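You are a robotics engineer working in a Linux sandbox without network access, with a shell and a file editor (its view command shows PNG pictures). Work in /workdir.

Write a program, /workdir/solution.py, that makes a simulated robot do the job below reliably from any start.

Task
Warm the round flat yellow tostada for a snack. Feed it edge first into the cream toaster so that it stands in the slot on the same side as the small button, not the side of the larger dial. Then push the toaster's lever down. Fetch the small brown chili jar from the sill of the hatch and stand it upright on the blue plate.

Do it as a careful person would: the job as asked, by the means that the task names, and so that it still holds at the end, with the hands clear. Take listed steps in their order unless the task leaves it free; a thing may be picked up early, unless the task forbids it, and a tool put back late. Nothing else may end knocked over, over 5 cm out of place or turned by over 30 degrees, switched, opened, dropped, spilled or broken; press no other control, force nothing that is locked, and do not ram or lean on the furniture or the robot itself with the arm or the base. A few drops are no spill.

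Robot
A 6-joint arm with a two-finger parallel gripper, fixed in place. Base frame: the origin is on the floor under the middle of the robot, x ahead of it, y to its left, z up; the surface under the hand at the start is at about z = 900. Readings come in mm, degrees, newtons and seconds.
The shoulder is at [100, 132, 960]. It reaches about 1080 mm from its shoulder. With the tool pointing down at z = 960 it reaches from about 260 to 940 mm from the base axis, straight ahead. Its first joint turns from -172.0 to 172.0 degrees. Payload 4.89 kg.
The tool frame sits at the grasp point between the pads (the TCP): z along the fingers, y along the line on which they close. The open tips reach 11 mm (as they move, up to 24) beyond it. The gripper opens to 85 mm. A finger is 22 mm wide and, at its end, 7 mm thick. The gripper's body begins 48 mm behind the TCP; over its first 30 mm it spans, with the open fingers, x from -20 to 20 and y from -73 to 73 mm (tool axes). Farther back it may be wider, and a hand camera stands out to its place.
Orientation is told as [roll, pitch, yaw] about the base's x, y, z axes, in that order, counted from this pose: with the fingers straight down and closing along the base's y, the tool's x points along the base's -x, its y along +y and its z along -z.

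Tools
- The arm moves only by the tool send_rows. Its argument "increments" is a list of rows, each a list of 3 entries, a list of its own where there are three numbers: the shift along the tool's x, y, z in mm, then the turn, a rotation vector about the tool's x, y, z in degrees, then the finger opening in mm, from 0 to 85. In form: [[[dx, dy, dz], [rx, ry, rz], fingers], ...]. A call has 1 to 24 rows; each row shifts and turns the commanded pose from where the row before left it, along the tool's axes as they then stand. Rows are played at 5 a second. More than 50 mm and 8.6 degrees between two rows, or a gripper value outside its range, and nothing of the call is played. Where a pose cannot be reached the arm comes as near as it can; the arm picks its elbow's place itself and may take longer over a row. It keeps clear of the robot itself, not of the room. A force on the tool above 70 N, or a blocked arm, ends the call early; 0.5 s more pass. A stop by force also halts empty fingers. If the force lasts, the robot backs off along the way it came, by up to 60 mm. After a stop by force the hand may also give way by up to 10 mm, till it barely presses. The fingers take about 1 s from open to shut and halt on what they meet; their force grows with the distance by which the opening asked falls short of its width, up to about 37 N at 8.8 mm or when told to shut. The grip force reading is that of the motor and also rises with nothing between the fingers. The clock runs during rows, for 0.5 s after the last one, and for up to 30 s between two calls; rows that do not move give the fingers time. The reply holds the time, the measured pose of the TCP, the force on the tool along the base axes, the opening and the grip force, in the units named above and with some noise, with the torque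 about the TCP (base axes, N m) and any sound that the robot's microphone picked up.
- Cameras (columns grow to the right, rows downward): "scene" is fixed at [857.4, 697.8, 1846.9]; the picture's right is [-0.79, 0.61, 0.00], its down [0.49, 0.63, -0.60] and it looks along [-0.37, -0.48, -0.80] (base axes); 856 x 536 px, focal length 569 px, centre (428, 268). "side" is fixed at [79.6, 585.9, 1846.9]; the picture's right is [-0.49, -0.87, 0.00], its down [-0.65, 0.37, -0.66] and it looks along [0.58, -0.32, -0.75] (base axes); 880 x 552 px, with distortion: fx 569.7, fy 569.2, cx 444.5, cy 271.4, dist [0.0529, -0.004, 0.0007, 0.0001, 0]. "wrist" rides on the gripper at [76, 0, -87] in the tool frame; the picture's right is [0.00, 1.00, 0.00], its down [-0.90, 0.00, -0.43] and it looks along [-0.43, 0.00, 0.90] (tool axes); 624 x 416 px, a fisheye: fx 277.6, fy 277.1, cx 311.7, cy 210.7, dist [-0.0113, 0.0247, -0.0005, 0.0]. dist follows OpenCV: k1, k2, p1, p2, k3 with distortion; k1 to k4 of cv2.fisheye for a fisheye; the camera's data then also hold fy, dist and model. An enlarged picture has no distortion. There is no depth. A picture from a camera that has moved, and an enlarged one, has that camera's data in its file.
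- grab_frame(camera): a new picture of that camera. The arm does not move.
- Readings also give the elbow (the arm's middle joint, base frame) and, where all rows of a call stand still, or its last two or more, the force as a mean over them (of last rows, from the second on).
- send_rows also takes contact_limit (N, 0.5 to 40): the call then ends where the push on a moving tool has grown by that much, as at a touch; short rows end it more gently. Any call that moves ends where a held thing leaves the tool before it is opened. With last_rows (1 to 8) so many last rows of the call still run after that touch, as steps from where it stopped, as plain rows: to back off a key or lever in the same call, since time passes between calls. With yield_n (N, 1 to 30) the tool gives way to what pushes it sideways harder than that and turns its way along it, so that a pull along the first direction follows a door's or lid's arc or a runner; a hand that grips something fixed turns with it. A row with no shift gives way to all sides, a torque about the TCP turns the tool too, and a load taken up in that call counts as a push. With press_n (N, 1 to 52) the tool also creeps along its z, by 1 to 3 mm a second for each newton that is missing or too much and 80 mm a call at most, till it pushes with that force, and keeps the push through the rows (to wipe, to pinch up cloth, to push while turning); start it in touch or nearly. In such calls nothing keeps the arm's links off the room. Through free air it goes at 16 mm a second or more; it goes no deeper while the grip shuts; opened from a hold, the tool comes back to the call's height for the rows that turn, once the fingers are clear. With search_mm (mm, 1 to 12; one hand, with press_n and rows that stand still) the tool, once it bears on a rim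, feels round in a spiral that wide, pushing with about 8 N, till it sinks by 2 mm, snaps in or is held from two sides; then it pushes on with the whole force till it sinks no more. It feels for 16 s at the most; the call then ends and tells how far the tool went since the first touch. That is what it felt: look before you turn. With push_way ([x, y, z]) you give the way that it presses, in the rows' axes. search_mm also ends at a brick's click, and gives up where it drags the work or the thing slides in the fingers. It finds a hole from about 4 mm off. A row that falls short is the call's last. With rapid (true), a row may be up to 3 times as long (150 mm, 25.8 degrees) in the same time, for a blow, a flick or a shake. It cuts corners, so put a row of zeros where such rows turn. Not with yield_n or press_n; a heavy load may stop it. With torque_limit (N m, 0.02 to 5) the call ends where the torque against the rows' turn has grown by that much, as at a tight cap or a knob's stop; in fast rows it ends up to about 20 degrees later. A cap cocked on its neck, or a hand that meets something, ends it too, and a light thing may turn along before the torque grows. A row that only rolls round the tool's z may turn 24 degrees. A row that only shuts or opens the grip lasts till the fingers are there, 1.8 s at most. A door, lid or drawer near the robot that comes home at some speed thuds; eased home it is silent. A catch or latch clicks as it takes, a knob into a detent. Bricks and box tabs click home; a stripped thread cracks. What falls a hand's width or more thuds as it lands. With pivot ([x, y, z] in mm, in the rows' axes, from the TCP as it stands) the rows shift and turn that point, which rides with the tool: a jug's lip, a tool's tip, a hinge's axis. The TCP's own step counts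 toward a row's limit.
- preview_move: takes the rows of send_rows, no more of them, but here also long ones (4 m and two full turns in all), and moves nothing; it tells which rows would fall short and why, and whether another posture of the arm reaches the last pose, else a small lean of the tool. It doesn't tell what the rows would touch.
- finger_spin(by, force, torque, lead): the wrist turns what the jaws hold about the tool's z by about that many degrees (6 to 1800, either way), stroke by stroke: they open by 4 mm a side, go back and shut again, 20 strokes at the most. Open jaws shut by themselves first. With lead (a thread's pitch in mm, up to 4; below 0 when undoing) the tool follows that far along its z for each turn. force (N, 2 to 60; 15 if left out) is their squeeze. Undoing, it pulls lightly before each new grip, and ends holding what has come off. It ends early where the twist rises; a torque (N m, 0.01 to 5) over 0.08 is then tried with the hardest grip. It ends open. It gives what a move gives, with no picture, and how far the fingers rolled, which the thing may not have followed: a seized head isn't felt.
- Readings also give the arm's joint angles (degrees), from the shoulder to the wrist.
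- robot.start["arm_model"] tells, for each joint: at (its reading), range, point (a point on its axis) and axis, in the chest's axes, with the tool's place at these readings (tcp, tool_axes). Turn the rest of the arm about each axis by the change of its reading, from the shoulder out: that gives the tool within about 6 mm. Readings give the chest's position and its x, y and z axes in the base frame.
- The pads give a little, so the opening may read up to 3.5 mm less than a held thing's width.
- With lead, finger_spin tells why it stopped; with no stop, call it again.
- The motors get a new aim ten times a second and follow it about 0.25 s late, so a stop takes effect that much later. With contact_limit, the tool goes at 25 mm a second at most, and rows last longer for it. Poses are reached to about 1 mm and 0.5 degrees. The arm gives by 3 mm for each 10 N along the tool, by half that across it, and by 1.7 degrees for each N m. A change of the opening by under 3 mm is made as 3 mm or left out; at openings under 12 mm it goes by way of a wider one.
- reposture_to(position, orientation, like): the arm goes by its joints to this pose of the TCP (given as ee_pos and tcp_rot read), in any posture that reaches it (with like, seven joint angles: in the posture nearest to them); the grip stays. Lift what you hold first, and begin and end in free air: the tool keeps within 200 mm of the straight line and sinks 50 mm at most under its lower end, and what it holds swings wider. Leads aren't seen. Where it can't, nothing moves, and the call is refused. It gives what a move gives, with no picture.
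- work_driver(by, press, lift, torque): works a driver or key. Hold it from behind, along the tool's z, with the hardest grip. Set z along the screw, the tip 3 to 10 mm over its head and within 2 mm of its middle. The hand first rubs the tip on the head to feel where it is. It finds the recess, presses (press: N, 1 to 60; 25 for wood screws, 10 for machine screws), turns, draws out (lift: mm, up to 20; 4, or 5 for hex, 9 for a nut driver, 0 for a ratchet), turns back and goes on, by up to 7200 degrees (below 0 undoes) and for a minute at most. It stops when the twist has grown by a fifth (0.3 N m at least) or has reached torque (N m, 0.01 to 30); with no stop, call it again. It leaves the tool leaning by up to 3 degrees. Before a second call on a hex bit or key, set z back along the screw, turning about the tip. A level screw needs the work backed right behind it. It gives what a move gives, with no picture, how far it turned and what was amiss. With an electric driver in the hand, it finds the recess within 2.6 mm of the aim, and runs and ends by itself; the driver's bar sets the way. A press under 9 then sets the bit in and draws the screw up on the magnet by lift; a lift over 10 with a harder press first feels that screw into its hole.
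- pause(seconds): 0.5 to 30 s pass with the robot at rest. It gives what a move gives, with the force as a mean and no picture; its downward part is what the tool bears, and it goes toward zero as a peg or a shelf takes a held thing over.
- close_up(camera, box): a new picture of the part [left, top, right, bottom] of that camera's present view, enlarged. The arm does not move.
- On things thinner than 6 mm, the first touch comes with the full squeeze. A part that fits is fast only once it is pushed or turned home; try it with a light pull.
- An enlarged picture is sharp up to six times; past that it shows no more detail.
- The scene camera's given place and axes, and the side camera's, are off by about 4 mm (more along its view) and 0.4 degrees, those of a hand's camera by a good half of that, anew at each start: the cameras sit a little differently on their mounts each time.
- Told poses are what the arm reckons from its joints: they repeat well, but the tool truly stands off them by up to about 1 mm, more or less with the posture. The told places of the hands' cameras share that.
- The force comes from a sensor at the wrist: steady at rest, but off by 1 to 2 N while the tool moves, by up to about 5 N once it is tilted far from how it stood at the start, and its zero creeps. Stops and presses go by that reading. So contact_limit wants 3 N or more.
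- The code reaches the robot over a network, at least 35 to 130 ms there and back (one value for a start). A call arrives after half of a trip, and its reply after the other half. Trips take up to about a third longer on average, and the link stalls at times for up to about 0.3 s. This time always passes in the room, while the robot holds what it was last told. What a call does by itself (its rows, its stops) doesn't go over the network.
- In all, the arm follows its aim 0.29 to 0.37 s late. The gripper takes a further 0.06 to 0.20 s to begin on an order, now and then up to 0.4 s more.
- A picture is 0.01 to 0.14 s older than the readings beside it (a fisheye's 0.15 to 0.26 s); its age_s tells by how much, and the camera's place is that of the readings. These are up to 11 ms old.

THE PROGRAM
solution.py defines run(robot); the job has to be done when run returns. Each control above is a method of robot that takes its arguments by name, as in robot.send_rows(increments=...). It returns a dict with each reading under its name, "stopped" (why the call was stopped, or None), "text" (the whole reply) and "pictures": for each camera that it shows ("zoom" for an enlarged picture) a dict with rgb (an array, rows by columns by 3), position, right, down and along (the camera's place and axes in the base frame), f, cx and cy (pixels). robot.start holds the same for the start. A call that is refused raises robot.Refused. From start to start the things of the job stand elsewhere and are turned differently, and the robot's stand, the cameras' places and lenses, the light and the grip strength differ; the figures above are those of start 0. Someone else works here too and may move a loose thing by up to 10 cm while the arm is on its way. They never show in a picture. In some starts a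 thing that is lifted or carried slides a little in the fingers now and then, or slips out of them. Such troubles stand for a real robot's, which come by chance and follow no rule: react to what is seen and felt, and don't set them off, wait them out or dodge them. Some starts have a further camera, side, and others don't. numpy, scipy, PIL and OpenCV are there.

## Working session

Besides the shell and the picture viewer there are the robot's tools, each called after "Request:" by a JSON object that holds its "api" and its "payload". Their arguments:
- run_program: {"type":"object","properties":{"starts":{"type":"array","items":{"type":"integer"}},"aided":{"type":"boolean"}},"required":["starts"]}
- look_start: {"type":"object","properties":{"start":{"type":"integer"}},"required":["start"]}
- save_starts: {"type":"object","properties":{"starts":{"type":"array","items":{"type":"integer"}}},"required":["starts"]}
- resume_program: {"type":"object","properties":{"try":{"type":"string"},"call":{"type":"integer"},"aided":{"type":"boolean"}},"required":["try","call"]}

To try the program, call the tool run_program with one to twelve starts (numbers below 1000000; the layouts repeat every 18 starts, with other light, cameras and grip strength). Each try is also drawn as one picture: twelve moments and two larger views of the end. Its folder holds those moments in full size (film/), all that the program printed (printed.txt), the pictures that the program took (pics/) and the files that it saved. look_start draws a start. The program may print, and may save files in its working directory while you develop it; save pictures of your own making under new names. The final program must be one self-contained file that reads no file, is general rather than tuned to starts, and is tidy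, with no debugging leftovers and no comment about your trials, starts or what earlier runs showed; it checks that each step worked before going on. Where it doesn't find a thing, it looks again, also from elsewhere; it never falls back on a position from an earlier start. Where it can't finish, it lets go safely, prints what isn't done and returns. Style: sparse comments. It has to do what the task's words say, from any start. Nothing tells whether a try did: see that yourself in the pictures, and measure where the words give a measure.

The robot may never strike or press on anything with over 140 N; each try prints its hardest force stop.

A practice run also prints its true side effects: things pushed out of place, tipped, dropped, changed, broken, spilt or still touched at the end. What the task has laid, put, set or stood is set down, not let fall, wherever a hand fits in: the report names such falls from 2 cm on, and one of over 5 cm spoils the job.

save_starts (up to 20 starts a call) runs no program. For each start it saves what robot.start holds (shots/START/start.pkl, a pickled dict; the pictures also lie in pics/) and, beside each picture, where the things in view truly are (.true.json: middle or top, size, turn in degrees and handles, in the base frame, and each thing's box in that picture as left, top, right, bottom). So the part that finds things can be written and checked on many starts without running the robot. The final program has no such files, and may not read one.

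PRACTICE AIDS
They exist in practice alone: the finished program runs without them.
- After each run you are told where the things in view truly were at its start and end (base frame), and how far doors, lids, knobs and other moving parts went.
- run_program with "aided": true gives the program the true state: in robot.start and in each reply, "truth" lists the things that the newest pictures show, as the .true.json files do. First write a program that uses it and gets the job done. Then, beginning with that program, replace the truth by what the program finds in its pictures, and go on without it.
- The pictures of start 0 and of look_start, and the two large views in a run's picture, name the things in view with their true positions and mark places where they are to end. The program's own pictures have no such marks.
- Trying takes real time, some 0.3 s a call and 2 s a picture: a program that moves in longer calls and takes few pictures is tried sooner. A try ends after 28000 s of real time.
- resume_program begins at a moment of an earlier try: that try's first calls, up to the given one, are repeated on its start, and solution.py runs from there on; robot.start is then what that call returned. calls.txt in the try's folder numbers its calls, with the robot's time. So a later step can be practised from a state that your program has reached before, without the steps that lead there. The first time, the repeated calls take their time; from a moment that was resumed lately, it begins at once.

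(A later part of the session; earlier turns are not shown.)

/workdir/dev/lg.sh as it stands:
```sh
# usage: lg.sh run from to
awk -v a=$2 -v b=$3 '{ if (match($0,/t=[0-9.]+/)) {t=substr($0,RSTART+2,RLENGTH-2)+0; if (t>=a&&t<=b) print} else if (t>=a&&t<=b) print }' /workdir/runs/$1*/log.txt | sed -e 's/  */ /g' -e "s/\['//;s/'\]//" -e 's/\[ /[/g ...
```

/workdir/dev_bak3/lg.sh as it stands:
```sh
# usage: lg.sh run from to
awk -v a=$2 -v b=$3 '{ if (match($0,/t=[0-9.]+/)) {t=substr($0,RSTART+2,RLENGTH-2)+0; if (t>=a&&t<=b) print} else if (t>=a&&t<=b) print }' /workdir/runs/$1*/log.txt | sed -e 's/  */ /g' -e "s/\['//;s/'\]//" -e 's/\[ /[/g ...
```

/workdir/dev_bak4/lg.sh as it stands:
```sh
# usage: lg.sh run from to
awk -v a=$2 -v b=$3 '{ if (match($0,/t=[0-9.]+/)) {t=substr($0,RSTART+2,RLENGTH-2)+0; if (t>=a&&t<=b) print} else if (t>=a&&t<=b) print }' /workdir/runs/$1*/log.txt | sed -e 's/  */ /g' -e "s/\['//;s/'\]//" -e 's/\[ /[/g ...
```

Request:
{"api": "run_program", "payload": {"starts": [99,100,101,102,103,104,105,106,107,108,109,110]}}

```text
start 99: the program ran to its end; ended at 232 s after 110 calls; force stops 0; side effects: none; picture: runs/032_start99/film.png
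truly, at the start (base frame, mm): dry tostada middle [660.0, -115.0, 902.0], turned -69.0 degrees; toaster lever middle [849.0, 29.0, 1026.0], slid to -0.0 (shut 0.0, open 76.0); chili jar middle [641.0, 747.0, 1107.0], turned 30.0 degrees; lunch plate middle [630.0, 156.0, 912.0], turned 139.0 degrees
truly, at the end (base frame, mm): dry tostada middle [835.0, 68.0, 1002.0], turned 54.0 degrees; toaster lever middle [849.0, 29.0, 951.0], slid to 75.4 (shut 0.0, open 76.0); chili jar middle [631.0, 153.0, 942.0], turned 26.0 degrees; lunch plate middle [630.0, 156.0, 912.0], turned 139.0 degrees; toaster browning dial middle [793.0, -70.0, 938.0], turned to 100.0 degrees (shut 0.0, open 250.0); toaster middle [871.0, 51.0, 995.0], turned -45.0 degrees; plastic cup middle [873.0, 357.0, 1140.0], turned 135.0 degrees; art brush middle [992.0, 217.0, 1208.0], turned 135.0 degrees; art brush middle [977.0, 274.0, 1208.0], turned 134.0 degrees; top baking drawer middle [549.0, 82.0, 715.0], slid to 0.0 (shut 0.0, open 400.0); brush pot middle [1018.0, 255.0, 1130.0], turned 135.0 degrees
truly, parts that move: toaster lever slides from 0 (shut) to 76 (open) mm: -0 at the start, -0 to 76 on the way, 75.4 at the end; toaster browning dial turns from 0 (shut) to 250 (open) degrees: 100 at the start, 100 to 100 on the way, 100 at the end; toaster cancel button slides from 0 (shut) to 2 (open) mm: -0 at the start, -0 to -0 on the way, -0 at the end; top school drawer slides from 0 (shut) to 400 (open) mm: 0 at the start, 0 to 0 on the way, 0 at the end; top baking drawer slides from 0 (shut) to 400 (open) mm: 0 at the start, 0 to 0 on the way, 0 at the end
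move_bottle@151 ; make_room@151 room 10; push_lever@167 ; sd 26/nan sd 40/nan sd -4/nan pick_jar@211 ; carry_off@216 ; place_jar@231 ;

start 100: the program ran to its end; ended at 186 s after 88 calls; force stops 0; side effects: none; picture: runs/032_start100/film.png
truly, at the start (base frame, mm): dry tostada middle [746.0, -169.0, 902.0], turned -74.0 degrees; toaster lever middle [849.0, 29.0, 1026.0], slid to -0.0 (shut 0.0, open 76.0); chili jar middle [622.0, 752.0, 1107.0], turned -73.0 degrees; lunch plate middle [466.0, 125.0, 912.0], turned -45.0 degrees
truly, at the end (base frame, mm): dry tostada middle [843.0, 75.0, 1001.0], turned 56.0 degrees; toaster lever middle [849.0, 29.0, 951.0], slid to 75.5 (shut 0.0, open 76.0); chili jar middle [463.0, 120.0, 942.0], turned -83.0 degrees; lunch plate middle [466.0, 125.0, 912.0], turned -45.0 degrees; toaster cancel button middle [753.0, -25.0, 938.0], slid to -0.0 (shut 0.0, open 2.0)
truly, parts that move: toaster lever slides from 0 (shut) to 76 (open) mm: -0 at the start, -0 to 75.5 on the way, 75.5 at the end; toaster browning dial turns from 0 (shut) to 250 (open) degrees: 100 at the start, 100 to 100 on the way, 100 at the end; toaster cancel button slides from 0 (shut) to 2 (open) mm: -0 at the start, -0 to -0 on the way, -0 at the end; top school drawer slides from 0 (shut) to 400 (open) mm: 0 at the start, 0 to 0 on the way, 0 at the end; top baking drawer slides from 0 (shut) to 400 (open) mm: 0 at the start, 0 to 0 on the way, 0 at the end
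make_room@120 room 30; push_lever@147 ; sd 4/nan pick_jar@165 ; carry_off@170 ; place_jar@186 ;

start 101: the program ran to its end; ended at 203 s after 97 calls; force stops 0; side effects: none; picture: runs/032_start101/film.png
truly, at the start (base frame, mm): dry tostada middle [644.0, -122.0, 902.0], turned -153.0 degrees; left toaster slot top [887.0, 106.0, 1020.0], turned 45.0 degrees; toaster lever middle [885.0, 64.0, 1026.0], slid to -0.0 (shut 0.0, open 76.0); chili jar middle [696.0, 742.0, 1107.0], turned -146.0 degrees; lunch plate middle [657.0, 193.0, 912.0], turned 149.0 degrees
truly, at the end (base frame, mm): dry tostada middle [877.0, 111.0, 1002.0], turned -138.0 degrees; toaster lever middle [885.0, 64.0, 951.0], slid to 75.4 (shut 0.0, open 76.0); chili jar middle [655.0, 188.0, 942.0], turned -130.0 degrees; lunch plate middle [657.0, 193.0, 912.0], turned 149.0 degrees; toaster cancel button middle [789.0, 11.0, 938.0], slid to -0.0 (shut 0.0, open 2.0); toaster browning dial middle [828.0, -34.0, 938.0], turned to 100.0 degrees (shut 0.0, open 250.0); toaster middle [907.0, 86.0, 995.0], turned -45.0 degrees; plastic cup middle [909.0, 392.0, 1140.0], turned 135.0 degrees; art brush middle [1027.0, 252.0, 1208.0], turned 135.0 degrees; art brush middle [1012.0, 309.0, 1208.0], turned 134.0 degrees; top baking drawer middle [584.0, 117.0, 715.0], slid to 0.0 (shut 0.0, open 400.0)
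truly, parts that move: toaster lever slides from 0 (shut) to 76 (open) mm: -0 at the start, -0 to 76 on the way, 75.4 at the end; toaster cancel button slides from 0 (shut) to 2 (open) mm: -0 at the start, -0 to -0 on the way, -0 at the end; toaster browning dial turns from 0 (shut) to 250 (open) degrees: 100 at the start, 100 to 100 on the way, 100 at the end; top school drawer slides from 0 (shut) to 400 (open) mm: 0 at the start, 0 to 0 on the way, 0 at the end; top baking drawer slides from 0 (shut) to 400 (open) mm: 0 at the start, 0 to 0 on the way, 0 at the end
move_bottle@149 ; make_room@149 room 22; push_lever@164 ; sd 6/nan pick_jar@182 ; carry_off@187 ; place_jar@202 ;

start 102: the program ran to its end; ended at 204 s after 96 calls; force stops 0; side effects: none; picture: runs/032_start102/film.png
truly, at the start (base frame, mm): dry tostada middle [677.0, -183.0, 902.0], turned 43.0 degrees; toaster lever middle [885.0, 64.0, 1026.0], slid to -0.0 (shut 0.0, open 76.0); chili jar middle [699.0, 728.0, 1107.0], turned 46.0 degrees; lunch plate middle [663.0, 216.0, 912.0], turned -103.0 degrees
truly, at the end (base frame, mm): dry tostada middle [885.0, 118.0, 1002.0], turned 35.0 degrees; toaster lever middle [885.0, 64.0, 951.0], slid to 75.4 (shut 0.0, open 76.0); chili jar middle [664.0, 215.0, 942.0], turned 36.0 degrees; lunch plate middle [663.0, 216.0, 912.0], turned -103.0 degrees; toaster cancel button middle [789.0, 11.0, 938.0], slid to -0.0 (shut 0.0, open 2.0); toaster middle [907.0, 86.0, 995.0], turned -45.0 degrees; toaster browning dial middle [828.0, -34.0, 938.0], turned to 100.0 degrees (shut 0.0, open 250.0); plastic cup middle [909.0, 392.0, 1140.0], turned 135.0 degrees; art brush middle [1027.0, 252.0, 1208.0], turned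 135.0 degrees; art brush middle [1013.0, 309.0, 1208.0], turned 134.0 degrees; brush pot middle [1054.0, 290.0, 1130.0], turned 135.0 degrees
truly, parts that move: toaster lever slides from 0 (shut) to 76 (open) mm: -0 at the start, -0 to 76 on the way, 75.4 at the end; toaster browning dial turns from 0 (shut) to 250 (open) degrees: 100 at the start, 100 to 100 on the way, 100 at the end; toaster cancel button slides from 0 (shut) to 2 (open) mm: -0 at the start, -0 to -0 on the way, -0 at the end; top school drawer slides from 0 (shut) to 400 (open) mm: 0 at the start, 0 to 0 on the way, 0 at the end; top baking drawer slides from 0 (shut) to 400 (open) mm: 0 at the start, 0 to 0 on the way, 0 at the end
move_bottle@139 ; make_room@139 room 15; push_lever@155 ; make_room@170 room 14; sd 6/nan pick_jar@186 ; carry_off@190 ; place_jar@204 ;

start 103: the program ran to its end; ended at 291 s after 132 calls; force stops 0; side effects: none; picture: runs/032_start103/film.png
truly, at the start (base frame, mm): dry tostada middle [795.0, -158.0, 902.0], turned -24.0 degrees; toaster lever middle [885.0, 64.0, 1026.0], slid to -0.0 (shut 0.0, open 76.0); chili jar middle [706.0, 754.0, 1107.0], turned 89.0 degrees; lunch plate middle [554.0, 139.0, 912.0], turned 72.0 degrees
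truly, at the end (base frame, mm): dry tostada middle [885.0, 95.0, 1072.0], turned 34.0 degrees; toaster lever middle [885.0, 64.0, 1026.0], slid to -0.0 (shut 0.0, open 76.0); chili jar middle [553.0, 135.0, 942.0], turned 87.0 degrees; lunch plate middle [554.0, 139.0, 912.0], turned 72.0 degrees; toaster cancel button middle [789.0, 11.0, 938.0], slid to -0.0 (shut 0.0, open 2.0); toaster browning dial middle [828.0, -34.0, 938.0], turned to 100.0 degrees (shut 0.0, open 250.0); toaster middle [907.0, 86.0, 995.0], turned -45.0 degrees; top baking drawer middle [584.0, 117.0, 715.0], slid to 0.0 (shut 0.0, open 400.0)
truly, parts that move: toaster lever slides from 0 (shut) to 76 (open) mm: -0 at the start, -0 to 76 on the way, -0 at the end; toaster browning dial turns from 0 (shut) to 250 (open) degrees: 100 at the start, 100 to 100 on the way, 100 at the end; toaster cancel button slides from 0 (shut) to 2 (open) mm: -0 at the start, -0 to -0 on the way, -0 at the end; top school drawer slides from 0 (shut) to 400 (open) mm: 0 at the start, 0 to 0 on the way, 0 at the end; top baking drawer slides from 0 (shut) to 400 (open) mm: 0 at the start, 0 to 0 on the way, 0 at the end
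move_bottle@157 ; make_room@157 room 23; push_lever@173 ; move_bottle@197 ; make_room@197 room -1; !pick_jar@213 the hand meets something beside the jar; move_bottle@236 ; make_room@236 room 5; sd 2/nan pick_jar@265 ; carry_off@270 ; POP@275; place_jar@287 ;

start 104: the program ran to its end; ended at 177 s after 84 calls; force stops 0; side effects: none; picture: runs/032_start104/film.png
truly, at the start (base frame, mm): dry tostada middle [566.0, -243.0, 902.0], turned 61.0 degrees; toaster lever middle [849.0, -42.0, 1026.0], slid to -0.0 (shut 0.0, open 76.0); chili jar middle [487.0, 599.0, 1107.0], turned -45.0 degrees; lunch plate middle [612.0, 105.0, 912.0], turned -107.0 degrees
truly, at the end (base frame, mm): dry tostada middle [836.0, -2.0, 1002.0], turned 36.0 degrees; toaster lever middle [849.0, -42.0, 951.0], slid to 75.4 (shut 0.0, open 76.0); chili jar middle [612.0, 99.0, 942.0], turned -45.0 degrees; lunch plate middle [612.0, 105.0, 912.0], turned -107.0 degrees; toaster cancel button middle [753.0, -95.0, 938.0], slid to -0.0 (shut 0.0, open 2.0); toaster browning dial middle [793.0, -140.0, 938.0], turned to 100.0 degrees (shut 0.0, open 250.0); toaster middle [871.0, -20.0, 995.0], turned -45.0 degrees; plastic cup middle [873.0, 286.0, 1140.0], turned 135.0 degrees; top baking drawer middle [549.0, 11.0, 715.0], slid to 0.0 (shut 0.0, open 400.0); art brush middle [992.0, 146.0, 1208.0], turned 135.0 degrees
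truly, parts that move: toaster lever slides from 0 (shut) to 76 (open) mm: -0 at the start, -0 to 76 on the way, 75.4 at the end; toaster browning dial turns from 0 (shut) to 250 (open) degrees: 100 at the start, 100 to 100 on the way, 100 at the end; toaster cancel button slides from 0 (shut) to 2 (open) mm: -0 at the start, -0 to -0 on the way, -0 at the end; top school drawer slides from 0 (shut) to 400 (open) mm: 0 at the start, 0 to 0 on the way, 0 at the end; top baking drawer slides from 0 (shut) to 400 (open) mm: 0 at the start, 0 to 0 on the way, 0 at the end
make_room@107 room 21; push_lever@139 ; sd 2/nan pick_jar@155 ; carry_off@161 ; place_jar@177 ;

start 105: the program ran to its end; ended at 212 s after 101 calls; force stops 0; side effects: none; picture: runs/032_start105/film.png
truly, at the start (base frame, mm): dry tostada middle [713.0, -179.0, 902.0], turned 31.0 degrees; toaster lever middle [849.0, 29.0, 1026.0], slid to -0.0 (shut 0.0, open 76.0); chili jar middle [502.0, 684.0, 1107.0], turned 47.0 degrees; lunch plate middle [590.0, 155.0, 912.0], turned 40.0 degrees
truly, at the end (base frame, mm): dry tostada middle [844.0, 79.0, 1002.0], turned 42.0 degrees; toaster lever middle [849.0, 29.0, 951.0], slid to 75.4 (shut 0.0, open 76.0); chili jar middle [592.0, 153.0, 942.0], turned 38.0 degrees; lunch plate middle [590.0, 155.0, 912.0], turned 40.0 degrees; toaster cancel button middle [753.0, -25.0, 938.0], slid to -0.0 (shut 0.0, open 2.0); toaster middle [871.0, 51.0, 995.0], turned -45.0 degrees; toaster browning dial middle [793.0, -70.0, 938.0], turned to 100.0 degrees (shut 0.0, open 250.0); plastic cup middle [873.0, 357.0, 1140.0], turned 135.0 degrees; art brush middle [992.0, 217.0, 1208.0], turned 135.0 degrees; art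 brush middle [977.0, 274.0, 1208.0], turned 134.0 degrees; brush pot middle [1018.0, 255.0, 1130.0], turned 135.0 degrees
truly, parts that move: toaster lever slides from 0 (shut) to 76 (open) mm: -0 at the start, -0 to 76 on the way, 75.4 at the end; toaster cancel button slides from 0 (shut) to 2 (open) mm: -0 at the start, -0 to -0 on the way, -0 at the end; toaster browning dial turns from 0 (shut) to 250 (open) degrees: 100 at the start, 100 to 100 on the way, 100 at the end; top school drawer slides from 0 (shut) to 400 (open) mm: 0 at the start, 0 to 0 on the way, 0 at the end; top baking drawer slides from 0 (shut) to 400 (open) mm: 0 at the start, 0 to 0 on the way, 0 at the end
move_bottle@158 ; make_room@158 room 15; push_lever@173 ; sd 2/nan pick_jar@190 ; carry_off@196 ; place_jar@212 ;

start 106: the program ran to its end; ended at 208 s after 99 calls; force stops 0; side effects: none; picture: runs/032_start106/film.png
truly, at the start (base frame, mm): dry tostada middle [715.0, -131.0, 902.0], turned 140.0 degrees; toaster lever middle [885.0, 64.0, 1026.0], slid to -0.0 (shut 0.0, open 76.0); chili jar middle [692.0, 760.0, 1107.0], turned -107.0 degrees; lunch plate middle [637.0, 262.0, 912.0], turned -50.0 degrees
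truly, at the end (base frame, mm): dry tostada middle [889.0, 104.0, 1001.0], turned -140.0 degrees; toaster lever middle [885.0, 64.0, 951.0], slid to 75.4 (shut 0.0, open 76.0); chili jar middle [635.0, 264.0, 942.0], turned -107.0 degrees; lunch plate middle [637.0, 262.0, 912.0], turned -50.0 degrees; toaster cancel button middle [789.0, 11.0, 938.0], slid to -0.0 (shut 0.0, open 2.0); toaster middle [907.0, 86.0, 995.0], turned -45.0 degrees; toaster browning dial middle [828.0, -34.0, 938.0], turned to 100.0 degrees (shut 0.0, open 250.0); plastic cup middle [909.0, 392.0, 1140.0], turned 135.0 degrees; art brush middle [1027.0, 252.0, 1208.0], turned 135.0 degrees; art brush middle [1013.0, 309.0, 1208.0], turned 134.0 degrees; small steel pot middle [1004.0, 382.0, 1103.0], turned 135.0 degrees
truly, parts that move: toaster lever slides from 0 (shut) to 76 (open) mm: -0 at the start, -0 to 76 on the way, 75.4 at the end; toaster browning dial turns from 0 (shut) to 250 (open) degrees: 100 at the start, 100 to 100 on the way, 100 at the end; toaster cancel button slides from 0 (shut) to 2 (open) mm: -0 at the start, -0 to -0 on the way, -0 at the end; top school drawer slides from 0 (shut) to 400 (open) mm: 0 at the start, 0 to 0 on the way, 0 at the end; top baking drawer slides from 0 (shut) to 400 (open) mm: 0 at the start, 0 to 0 on the way, 0 at the end
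move_bottle@153 ; make_room@153 room 21; push_lever@168 ; sd 0/nan pick_jar@187 ; carry_off@192 ; place_jar@207 ;

start 107: the program ran to its end; ended at 254 s after 123 calls; force stops 0; side effects: none; picture: runs/032_start107/film.png
truly, at the start (base frame, mm): dry tostada middle [660.0, -187.0, 902.0], turned -7.0 degrees; left toaster slot top [851.0, 71.0, 1020.0], turned 45.0 degrees; toaster lever middle [849.0, 29.0, 1026.0], slid to -0.0 (shut 0.0, open 76.0); chili jar middle [626.0, 670.0, 1107.0], turned 47.0 degrees; lunch plate middle [621.0, 187.0, 912.0], turned -95.0 degrees
truly, at the end (base frame, mm): dry tostada middle [847.0, 75.0, 1073.0], turned 42.0 degrees; left toaster slot top [851.0, 71.0, 1020.0], turned 45.0 degrees; toaster lever middle [849.0, 29.0, 1026.0], slid to -0.0 (shut 0.0, open 76.0); chili jar middle [619.0, 189.0, 942.0], turned -51.0 degrees; lunch plate middle [621.0, 187.0, 912.0], turned -95.0 degrees; plastic cup middle [873.0, 357.0, 1140.0], turned 135.0 degrees; toaster middle [871.0, 51.0, 995.0], turned -45.0 degrees; art brush middle [977.0, 274.0, 1208.0], turned 134.0 degrees; art brush middle [992.0, 217.0, 1208.0], turned 135.0 degrees; yellow tin middle [700.0, 601.0, 1090.0], turned 135.0 degrees; small steel pot middle [969.0, 346.0, 1103.0], turned 135.0 degrees; toaster browning dial middle [793.0, -70.0, 938.0], turned to 100.0 degrees (shut 0.0, open 250.0); brush pot middle [1018.0, 255.0, 1130.0], turned 135.0 degrees
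truly, parts that move: toaster lever slides from 0 (shut) to 76 (open) mm: -0 at the start, -0 to 76 on the way, -0 at the end; toaster browning dial turns from 0 (shut) to 250 (open) degrees: 100 at the start, 100 to 100 on the way, 100 at the end; toaster cancel button slides from 0 (shut) to 2 (open) mm: -0 at the start, -0 to -0 on the way, -0 at the end; top school drawer slides from 0 (shut) to 400 (open) mm: 0 at the start, 0 to 0 on the way, 0 at the end; top baking drawer slides from 0 (shut) to 400 (open) mm: 0 at the start, 0 to 0 on the way, 0 at the end
make_room@116 room 23; push_lever@148 ; sd 2/nan pick_jar@164 ; carry_off@168 ; !place_jar@169 row 5: the held thing left the tool; the c; make_room@202 room 23; sd 4/nan pick_jar@229 ; carry_off@232 ; place_jar@246 ; POP@250;

start 108: the program ran to its end; ended at 190 s after 95 calls; force stops 0; side effects: none; picture: runs/032_start108/film.png
truly, at the start (base frame, mm): dry tostada middle [665.0, -40.0, 902.0], turned 41.0 degrees; toaster lever middle [849.0, 29.0, 1026.0], slid to -0.0 (shut 0.0, open 76.0); chili jar middle [547.0, 640.0, 1107.0], turned -81.0 degrees; lunch plate middle [572.0, 182.0, 912.0], turned 149.0 degrees
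truly, at the end (base frame, mm): dry tostada middle [845.0, 62.0, 1000.0], turned 58.0 degrees; toaster lever middle [849.0, 29.0, 951.0], slid to 75.4 (shut 0.0, open 76.0); chili jar middle [574.0, 178.0, 942.0], turned -41.0 degrees; lunch plate middle [572.0, 182.0, 912.0], turned 149.0 degrees; toaster cancel button middle [753.0, -25.0, 938.0], slid to -0.0 (shut 0.0, open 2.0); toaster middle [871.0, 51.0, 995.0], turned -45.0 degrees; plastic cup middle [873.0, 357.0, 1140.0], turned 135.0 degrees; toaster browning dial middle [793.0, -70.0, 938.0], turned to 100.0 degrees (shut 0.0, open 250.0); art brush middle [992.0, 217.0, 1208.0], turned 135.0 degrees; art brush middle [977.0, 274.0, 1208.0], turned 134.0 degrees
truly, parts that move: toaster lever slides from 0 (shut) to 76 (open) mm: -0 at the start, -0 to 76 on the way, 75.4 at the end; toaster browning dial turns from 0 (shut) to 250 (open) degrees: 100 at the start, 100 to 100 on the way, 100 at the end; toaster cancel button slides from 0 (shut) to 2 (open) mm: -0 at the start, -0 to -0 on the way, -0 at the end; top baking drawer slides from 0 (shut) to 400 (open) mm: 0 at the start, 0 to 0 on the way, 0 at the end; top school drawer slides from 0 (shut) to 400 (open) mm: 0 at the start, 0 to 0 on the way, 0 at the end
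make_room@126 room 31; push_lever@155 ; sd 2/nan pick_jar@170 ; carry_off@175 ; place_jar@190 ;

start 109: the program ran to its end; ended at 176 s after 83 calls; force stops 0; side effects: none; picture: runs/032_start109/film.png
truly, at the start (base frame, mm): dry tostada middle [450.0, -71.0, 902.0], turned -134.0 degrees; toaster lever middle [849.0, -42.0, 1026.0], slid to -0.0 (shut 0.0, open 76.0); chili jar middle [677.0, 636.0, 1107.0], turned -28.0 degrees; lunch plate middle [622.0, 103.0, 912.0], turned 54.0 degrees
truly, at the end (base frame, mm): dry tostada middle [845.0, 9.0, 1002.0], turned -142.0 degrees; toaster lever middle [849.0, -42.0, 951.0], slid to 75.4 (shut 0.0, open 76.0); chili jar middle [622.0, 100.0, 942.0], turned -34.0 degrees; lunch plate middle [622.0, 103.0, 912.0], turned 54.0 degrees; toaster cancel button middle [753.0, -95.0, 938.0], slid to -0.0 (shut 0.0, open 2.0); toaster middle [871.0, -20.0, 995.0], turned -45.0 degrees; toaster browning dial middle [793.0, -140.0, 938.0], turned to 100.0 degrees (shut 0.0, open 250.0); plastic cup middle [873.0, 286.0, 1140.0], turned 135.0 degrees; art brush middle [992.0, 146.0, 1208.0], turned 135.0 degrees; art brush middle [977.0, 203.0, 1208.0], turned 134.0 degrees; small steel pot middle [969.0, 276.0, 1103.0], turned 135.0 degrees; brush pot middle [1018.0, 184.0, 1130.0], turned 135.0 degrees
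truly, parts that move: toaster lever slides from 0 (shut) to 76 (open) mm: -0 at the start, -0 to 76 on the way, 75.4 at the end; toaster cancel button slides from 0 (shut) to 2 (open) mm: -0 at the start, -0 to -0 on the way, -0 at the end; toaster browning dial turns from 0 (shut) to 250 (open) degrees: 100 at the start, 100 to 100 on the way, 100 at the end; top baking drawer slides from 0 (shut) to 400 (open) mm: 0 at the start, 0 to 0 on the way, 0 at the end; top school drawer slides from 0 (shut) to 400 (open) mm: 0 at the start, 0 to 0 on the way, 0 at the end
make_room@111 room 25; push_lever@139 ; sd 4/nan pick_jar@156 ; carry_off@161 ; place_jar@176 ;

start 110: the program ran to its end; ended at 186 s after 93 calls; force stops 0; side effects: none; picture: runs/032_start110/film.png
truly, at the start (base frame, mm): dry tostada middle [709.0, -93.0, 902.0], turned 58.0 degrees; toaster lever middle [885.0, 64.0, 1026.0], slid to -0.0 (shut 0.0, open 76.0); chili jar middle [598.0, 663.0, 1107.0], turned 140.0 degrees; lunch plate middle [692.0, 223.0, 912.0], turned -72.0 degrees
truly, at the end (base frame, mm): dry tostada middle [883.0, 98.0, 1001.0], turned 66.0 degrees; toaster lever middle [885.0, 64.0, 951.0], slid to 75.4 (shut 0.0, open 76.0); chili jar middle [692.0, 222.0, 942.0], turned 98.0 degrees; lunch plate middle [692.0, 223.0, 912.0], turned -72.0 degrees; toaster cancel button middle [789.0, 11.0, 938.0], slid to -0.0 (shut 0.0, open 2.0); toaster middle [907.0, 86.0, 995.0], turned -45.0 degrees; toaster browning dial middle [828.0, -34.0, 938.0], turned to 100.0 degrees (shut 0.0, open 250.0); plastic cup middle [909.0, 392.0, 1140.0], turned 135.0 degrees; art brush middle [1027.0, 252.0, 1208.0], turned 135.0 degrees; art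 brush middle [1013.0, 309.0, 1208.0], turned 134.0 degrees; brush pot middle [1054.0, 290.0, 1130.0], turned 135.0 degrees; small steel pot middle [1004.0, 382.0, 1103.0], turned 135.0 degrees; art brush middle [1080.0, 252.0, 1208.0], turned 136.0 degrees; top baking drawer middle [584.0, 117.0, 715.0], slid to 0.0 (shut 0.0, open 400.0); art brush middle [1061.0, 335.0, 1208.0], turned 137.0 degrees
truly, parts that move: toaster lever slides from 0 (shut) to 76 (open) mm: -0 at the start, -0 to 76 on the way, 75.4 at the end; toaster browning dial turns from 0 (shut) to 250 (open) degrees: 100 at the start, 100 to 100 on the way, 100 at the end; toaster cancel button slides from 0 (shut) to 2 (open) mm: -0 at the start, -0 to -0 on the way, -0 at the end; top school drawer slides from 0 (shut) to 400 (open) mm: 0 at the start, 0 to 0 on the way, 0 at the end; top baking drawer slides from 0 (shut) to 400 (open) mm: 0 at the start, 0 to 0 on the way, 0 at the end
make_room@120 room 13; push_lever@151 ; sd 0/nan pick_jar@166 ; carry_off@171 ; place_jar@186 ;
```

View /workdir/runs/032_start107/film.png

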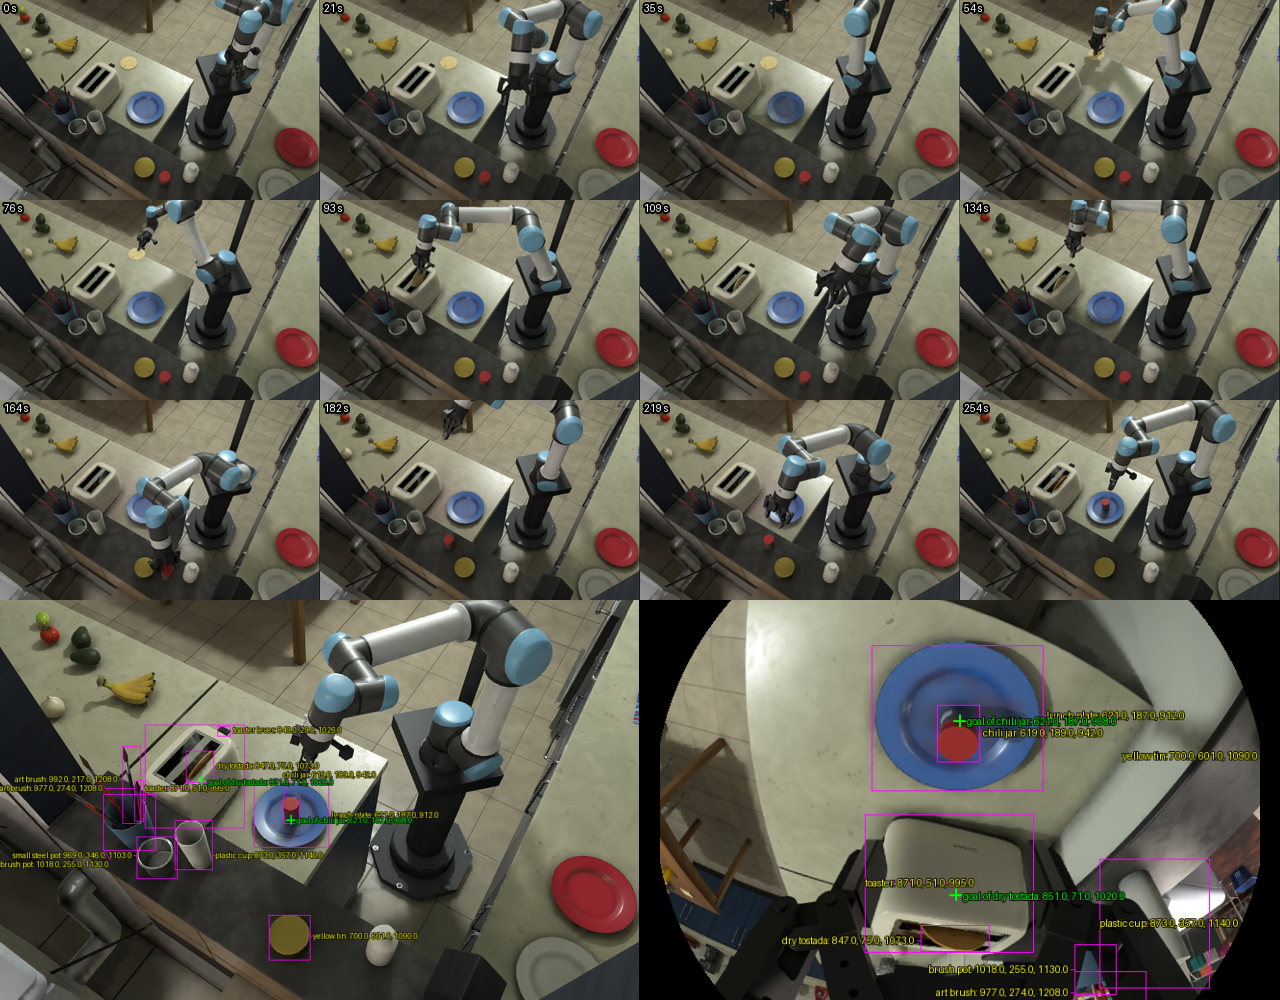

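```bash
cd /workdir; rm -rf dev_bak4; cp -r dev dev_bak4; bash dev/lg.sh 032_start107 166 172 | cut -c1-140;  bash dev/lg.sh 032_start107 215 232 | cut -c1-110 | grep -v survey | head -8; bash dev/lg.sh 032_start103 205 215 | cut -c1-140; bash dev/lg.sh 032_start103 254 262 | cut -c1-140
```

```text
 carry_off t=167.9 p=[748.6 494.9 1210.3] F=[1.2 0.4 -0.3] gap=44.7/35 [nan nan nan]/None 
carry_off@168 
 place_jar t=169.4 p=[711 388.4 1199.5] F=[0.9 0.7 0.3] gap=7.5/1 stopped in row 5: the held thing left the tool; the co[nan nan nan]/None 
!place_jar@169 row 5: the held thing left the tool; the c
 [] t=170.7 p=[711.1 388.3 1199.6] F=[1.2 0.4 0.3] gap=0.0/23 [nan nan nan]/None 
 pick_jar t=219.1 p=[704.5 450 1276.6] F=[1.2 0.7 0.2] gap=68.1/0 [nan nan nan]/None 
 pick_jar t=220.9 p=[736.4 465.5 1171.6] F=[0.5 0.2 0.3] gap=68.1/0 [nan nan nan]/None 
 pick_jar t=224.6 p=[744 467.9 1121.9] F=[0.7 0.4 -0.6] gap=68.1/0 [nan nan nan]/None 
 pick_jar t=226.7 p=[744 467.9 1122.3] F=[0.9 0.5 -0.3] gap=44.7/36 [nan nan nan]/None 
 pick_jar t=229.4 p=[744.9 467.6 1185.9] F=[-0.4 0.7 -0.2] gap=44.7/35 [nan nan nan]/None 
pick_jar@229 
 carry_off t=231.8 p=[706.5 450.7 1301.1] F=[1.8 0.5 -1.5] gap=44.7/35 [nan nan nan]/None 
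carry_off@232 
 pick_jar t=208.4 p=[625.2 755.8 1257.4] F=[-1 -0.4 -2.1] gap=68.9/0 [nan nan nan]/None 
 pick_jar t=210.3 p=[648.8 771.5 1155.6] F=[-1.2 0.1 -2.2] gap=68.9/0 [nan nan nan]/None 
 pick_jar t=212.9 p=[652.4 773.9 1134.1] F=[-0.9 -0.4 -2.4] gap=68.9/0 stopped in row 8: the force on the tool changed b[nan nan nan]/None 
!pick_jar@213 the hand meets something beside the jar
 [] t=214.2 p=[652.5 773.9 1134.2] F=[-1 -0.6 -2.2] gap=68.9/0 [nan nan nan]/None 
 pick_jar t=255.2 p=[624.3 752.5 1265.7] F=[-1 -0.5 -2.2] gap=68.9/0 [nan nan nan]/None 
 pick_jar t=257.1 p=[647.3 769.4 1163.3] F=[-0.8 -0.4 -2.1] gap=68.9/0 [nan nan nan]/None 
 pick_jar t=260.6 p=[655.4 772.5 1114.4] F=[-0.6 -0.3 -2 ] gap=68.9/0 [nan nan nan]/None 
```

```bash
cd /workdir && cat build.sh && wc -l dev/*.py final.py solution.py
```

```text
cd /workdir; cat dev/{head,geom,aim,motion,see,calib,reach,depth,job}.py > final.py
if [ "$1" = dbg ]; then cat final.py dev/dbg.py > solution.py; else cp final.py solution.py; fi
python -m pyflakes final.py 2>/dev/null; python -c "import ast;ast.parse(open('/workdir/solution.py').read())"
     8 dev/aim.py
    49 dev/calib.py
   150 dev/core.py
     2 dev/data.py
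    73 dev/dbg.py
    66 dev/depth.py
     9 dev/ed.py
   145 dev/geom.py
    16 dev/handpic.py
    35 dev/head.py
   647 dev/job.py
    16 dev/lean.py
    28 dev/mc.py
    18 dev/mont.py
    69 dev/motion.py
    67 dev/motion0.py
    49 dev/plan0.py
    18 dev/plan1.py
   183 dev/reach.py
    23 dev/rect.py
    10 dev/rep.py
    24 dev/resume.py
   300 dev/see.py
    68 dev/stereo.py
     9 dev/summ.py
    18 dev/summ2.py
    11 dev/synth.py
    11 dev/t2.py
    20 dev/t3.py
    41 dev/t4.py
    11 dev/t5.py
    10 dev/t_kin.py
    41 dev/track.py
    15 dev/truesdf.py
     6 dev/truths.py
    22 dev/x1.py
    81 dev/x2.py
    29 dev/x3.py
    35 dev/x4.py
    17 dev/x5.py
    45 dev/x6.py
    14 dev/xh.py
  1502 final.py
  1575 solution.py
  5586 total
```

```bash
cd /workdir && cat dev/head.py dev/geom.py dev/aim.py dev/motion.py
```

```text
"""Toasts the tostada and stands the chili jar on the blue plate. Millimetres, degrees and newtons; base frame."""
import contextlib
import copy
import functools
import itertools
import time

import cv2
import numpy as np
from scipy import ndimage, optimize, spatial
from scipy.spatial.transform import Rotation

AHEAD, LEFT, UP = np.eye(3)
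TOOL_DOWN = np.diag([-1.0, 1.0, -1.0])
CAM_AT = np.array([76.0, 0, -87])
CAM_AXES = np.array([[0, 1, 0], [-0.9018, 0, -0.4321], [-0.4321, 0, 0.9018]])

COUNTER, WORKTOP_THICKNESS = 900.0, 35.0
TOSTADA_RADIUS, TOSTADA_THICKNESS = 58.0, 5.0
PLATE_RADIUS, PLATE_HEIGHT, PLATE_FLOOR = 110.0, 24.0, 5.0
JAR_RADIUS, JAR_HEIGHT, CAP_HEIGHT = 23.0, 75.0, 17.0
TOASTER_HEIGHT, TOASTER_FACE, COVER = 190.0, 133.0, (91.0, 52.0)
SLOT_OFFSET, SLOT_DEPTH = 28.0, 70.0
LEVER_OUT, LEVER_DROP, LEVER_TRAVEL = 149.0, 27.0, 76.0
TOASTING = (80.0, 150.0)
JAR_OPENING, BOTTLE_OPENING, SMALL_SHIFT = 68.0, 64.0, 42.0
NO_LOAD = np.zeros((0, 4))


class Failed(Exception):
    pass


class Missing(Failed):
    pass


def unit(v):
    v = np.asarray(v, float)
    return v / np.linalg.norm(v, axis=-1, keepdims=True)


def turn(axis, degrees):
    return Rotation.from_rotvec(unit(axis) * np.radians(degrees)).as_matrix()


def frame(z, x_hint):
    z = unit(z)
    y = unit(np.cross(z, x_hint))
    return np.column_stack([np.cross(y, z), y, z])


def angle_between(A, B):
    return np.degrees(np.arccos(np.clip((np.trace(A.T @ B) - 1) / 2, -1, 1)))


def at_height(p, z):
    return np.array([p[0], p[1], z], float)


def leaning(heading, degrees):
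    """Straight down, tipped toward a level heading."""
    return np.sin(np.radians(degrees)) * heading - np.cos(np.radians(degrees)) * UP


class View:
    def __init__(self, picture):
        self.rgb = np.asarray(picture["rgb"])
        self.pos = np.array(picture["position"], float)
        self.axes = unit([picture["right"], picture["down"], picture["along"]])
        self.f = np.array([picture["f"], picture.get("fy") or picture["f"]], float)
        self.c = np.array([picture["cx"], picture["cy"]], float)
        self.model = picture.get("model")
        self.dist = np.array(picture["dist"], float) if self.model else None

    def remount(self, mount):
        self.pos = self.pos + mount[:3] @ self.axes
        self.axes = Rotation.from_rotvec(mount[3:], degrees=True).as_matrix().T @ self.axes
        return self

    def project(self, points):
        p = (np.asarray(points, float) - self.pos) @ self.axes.T
        x, y, z = p[..., 0], p[..., 1], p[..., 2]
        if self.model == "fisheye":
            r = np.maximum(np.hypot(x, y), 1e-9)
            t = np.arctan2(r, z)
            s = t * np.polyval([*self.dist[::-1], 1], t * t) / r
            x, y = x * s, y * s
        else:
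            z = np.maximum(z, 1e-3)
            x, y = x / z, y / z
            if self.model:
                k1, k2, p1, p2, k3 = self.dist
                r2 = np.minimum(x * x + y * y, 2.0)
                s = np.polyval([k3, k2, k1, 1], r2)
                x, y = (x * s + 2 * p1 * x * y + p2 * (r2 + 2 * x * x),
                        y * s + p1 * (r2 + 2 * y * y) + 2 * p2 * x * y)
        return np.stack([x, y], -1) * self.f + self.c

    def rays(self, pixels):
        m = (np.asarray(pixels, float) - self.c) / self.f
        if self.model == "fisheye":
            r = np.maximum(np.linalg.norm(m, axis=-1, keepdims=True), 1e-9)
            t = r.copy()
            for _ in range(10):
                t = r / np.polyval([*self.dist[::-1], 1], t * t)
            d = np.concatenate([m / r * np.sin(t), np.cos(t)], -1)
        else:
            if self.model:
                m = cv2.undistortPoints(m.reshape(-1, 1, 2), np.eye(3), self.dist).reshape(m.shape)
            d = unit(np.concatenate([m, np.ones_like(m[..., :1])], -1))
        return d @ self.axes

    def on_level(self, pixels, z):
        d = self.rays(pixels)
        return self.pos + d * ((z - self.pos[2]) / np.minimum(d[..., 2:], -1e-3))

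    def sample(self, points, image=None):
        px = self.project(points).astype(np.float32)
        return cv2.remap(self.rgb if image is None else image, px[..., 0], px[..., 1], cv2.INTER_LINEAR)


class Kinematics:
    def __init__(self, start):
        m = start["arm_model"]
        real = [i for i, a in enumerate(m["axis"]) if any(a)]
        chest = np.array(start["chest position"], float)
        self.real = real
        self.q0 = np.array(m["at"], float)[real]
        self.limits = np.array(m["range"], float)[real]
        self.points = np.array(m["point"], float)[real] + chest
        self.axes = unit(np.array(m["axis"], float)[real])
        self.tcp = np.array(m["tcp"], float) + chest
        self.tool = Rotation.from_matrix(np.array(m["tool_axes"], float).T).as_matrix()
        side = self.axes[1]
        flat = self.points - np.outer((self.points - self.points[0]) @ side, side)
        self.base = self.points[0]
        self.upper = np.linalg.norm(flat[2] - flat[1])
        self.fore = np.linalg.norm(flat[3] - flat[2])
        self.offset = (self.points[4] - self.base) @ side
        self.link = (self.points[4] - self.tcp) @ self.axes[4]
        self.hand = (self.tcp - self.points[4]) @ self.axes[5]
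        self.zero = np.zeros(6)
        self.zero = self.q0 - self.inverse(self.tcp, self.tool, -1e9)

    def forward(self, q):
        R, t, joints = np.eye(3), np.zeros(3), []
        for point, axis, angle in zip(self.points, self.axes, q - self.q0):
            joints.append(R @ point + t)
            step = turn(axis, angle)
            t = t + R @ (point - step @ point)
            R = R @ step
        return R @ self.tcp + t, R @ self.tool, np.array(joints)

    def inverse(self, p, R, margin=4.0):
        z = R[:, 2]
        w = p - self.hand * z - self.base
        rho = np.hypot(w[0], w[1])
        if rho < self.offset + 20:
            return None
        q1 = np.arctan2(w[1], w[0]) - np.arcsin(self.offset / rho)
        out = np.array([np.cos(q1), np.sin(q1), 0])
        side = np.array([-out[1], out[0], 0])
        n = unit(np.cross(side, z))
        w = w + self.link * n
        r, h = w @ out, w[2]
        c = (r * r + h * h - self.upper ** 2 - self.fore ** 2) / (2 * self.upper * self.fore)
        if abs(c) >= 1:
            return None
        q3 = np.arccos(c)
        q2 = np.arctan2(r, h) - np.arctan2(self.fore * np.sin(q3), self.upper + self.fore * c)
        q4 = q2 + q3 + np.arctan2(-n[2], -n @ out)
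        q5 = np.arccos(z @ side)
        q6 = np.arctan2(-n @ R[:, 1], n @ R[:, 0])
        q = np.degrees([q1, q2, q3, q4, q5, q6]) + self.zero
        middle = self.limits.mean(1)
        q = (q - middle + 180) % 360 - 180 + middle
        if np.any(q < self.limits[:, 0] + margin) or np.any(q > self.limits[:, 1] - margin):
            return None
        return q


def aim(eye, target, down_hint):
    """The tool pose that puts the hand camera at eye, looking at target."""
    along = unit(np.asarray(target, float) - eye)
    right = unit(np.cross(down_hint, along))
    R = np.column_stack([right, np.cross(along, right), along]) @ CAM_AXES
    return eye - R @ CAM_AT, R


class Arm:
    def __init__(self, robot):
        self.robot = robot
        self.kin = Kinematics(robot.start)
        self.opening = 85.0
        self.heard = ""
        self.note(robot.start)

    def note(self, reply):
        self.reply = reply
        self.p = np.array(reply["ee_pos"], float)
        self.R = Rotation.from_euler("xyz", reply["tcp_rot"], degrees=True).as_matrix() @ TOOL_DOWN
        self.q = np.array(reply["joint angles"], float)[self.kin.real]
        self.force = np.array(reply["force"], float)
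        self.gap = float(reply["finger_gap"])
        self.time = reply["time_s"]
        self.heard += str(reply.get("heard") or "")
        return reply

    def play(self, poses, **options):
        p, R, rows = self.p, self.R, []
        for p1, R1 in poses:
            spin = Rotation.from_matrix(R.T @ R1).as_rotvec(degrees=True)
            rows.append([(R.T @ (p1 - p)).tolist(), spin.tolist(), self.opening])
            p, R = p1, R1
        return not self.note(self.robot.send_rows(increments=rows, **options))["stopped"]

    def follow(self, path, pace=42.0, **options):
        """Runs along path(0..1) with gentle ends, at up to pace mm a row. False if stopped."""
        shares = np.linspace(0, 1, 41)
        poses = [path(t) for t in shares]
        steps = [max(np.linalg.norm(b[0] - a[0]), 5.5 * angle_between(a[1], b[1]), 1e-3)
                 for a, b in zip(poses, poses[1:])]
        length = np.cumsum([0] + steps)
        parts = int(length[-1] / pace / 21) + 1
        count = int(length[-1] / pace / parts) + 3
        speeds = np.minimum(np.minimum(np.arange(1, count + 1), np.arange(count, 0, -1)), 3)
        for part in range(parts):
            marks = (part + np.cumsum(speeds) / speeds.sum()) / parts * length[-1]
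            if not self.play([path(t) for t in np.interp(marks, length, shares)], **options):
                return False
        return True

    def straight(self, p, R):
        p0, R0 = self.p, self.R
        spin = Rotation.from_matrix(R @ R0.T).as_rotvec()
        return lambda t: (p0 + (p - p0) * t, Rotation.from_rotvec(spin * t).as_matrix() @ R0)

    def line(self, p, R=None, pace=42.0, **options):
        return self.follow(self.straight(p, self.R if R is None else R), pace, **options)

    def swing(self, q, pace=42.0, **options):
        q0 = self.q
        return self.follow(lambda t: self.kin.forward(q0 + (q - q0) * t)[:2], pace, **options)

    def settle(self, p, R):
        for _ in range(3):
            if np.linalg.norm(p - self.p) < 0.7 and angle_between(R, self.R) < 0.4:
                break
            self.line(p, R, pace=10)

    def rest(self, rows=2):
        self.play([(self.p, self.R)] * rows)

    def fingers(self, opening):
        self.opening = float(opening)
        self.rest(1)
```

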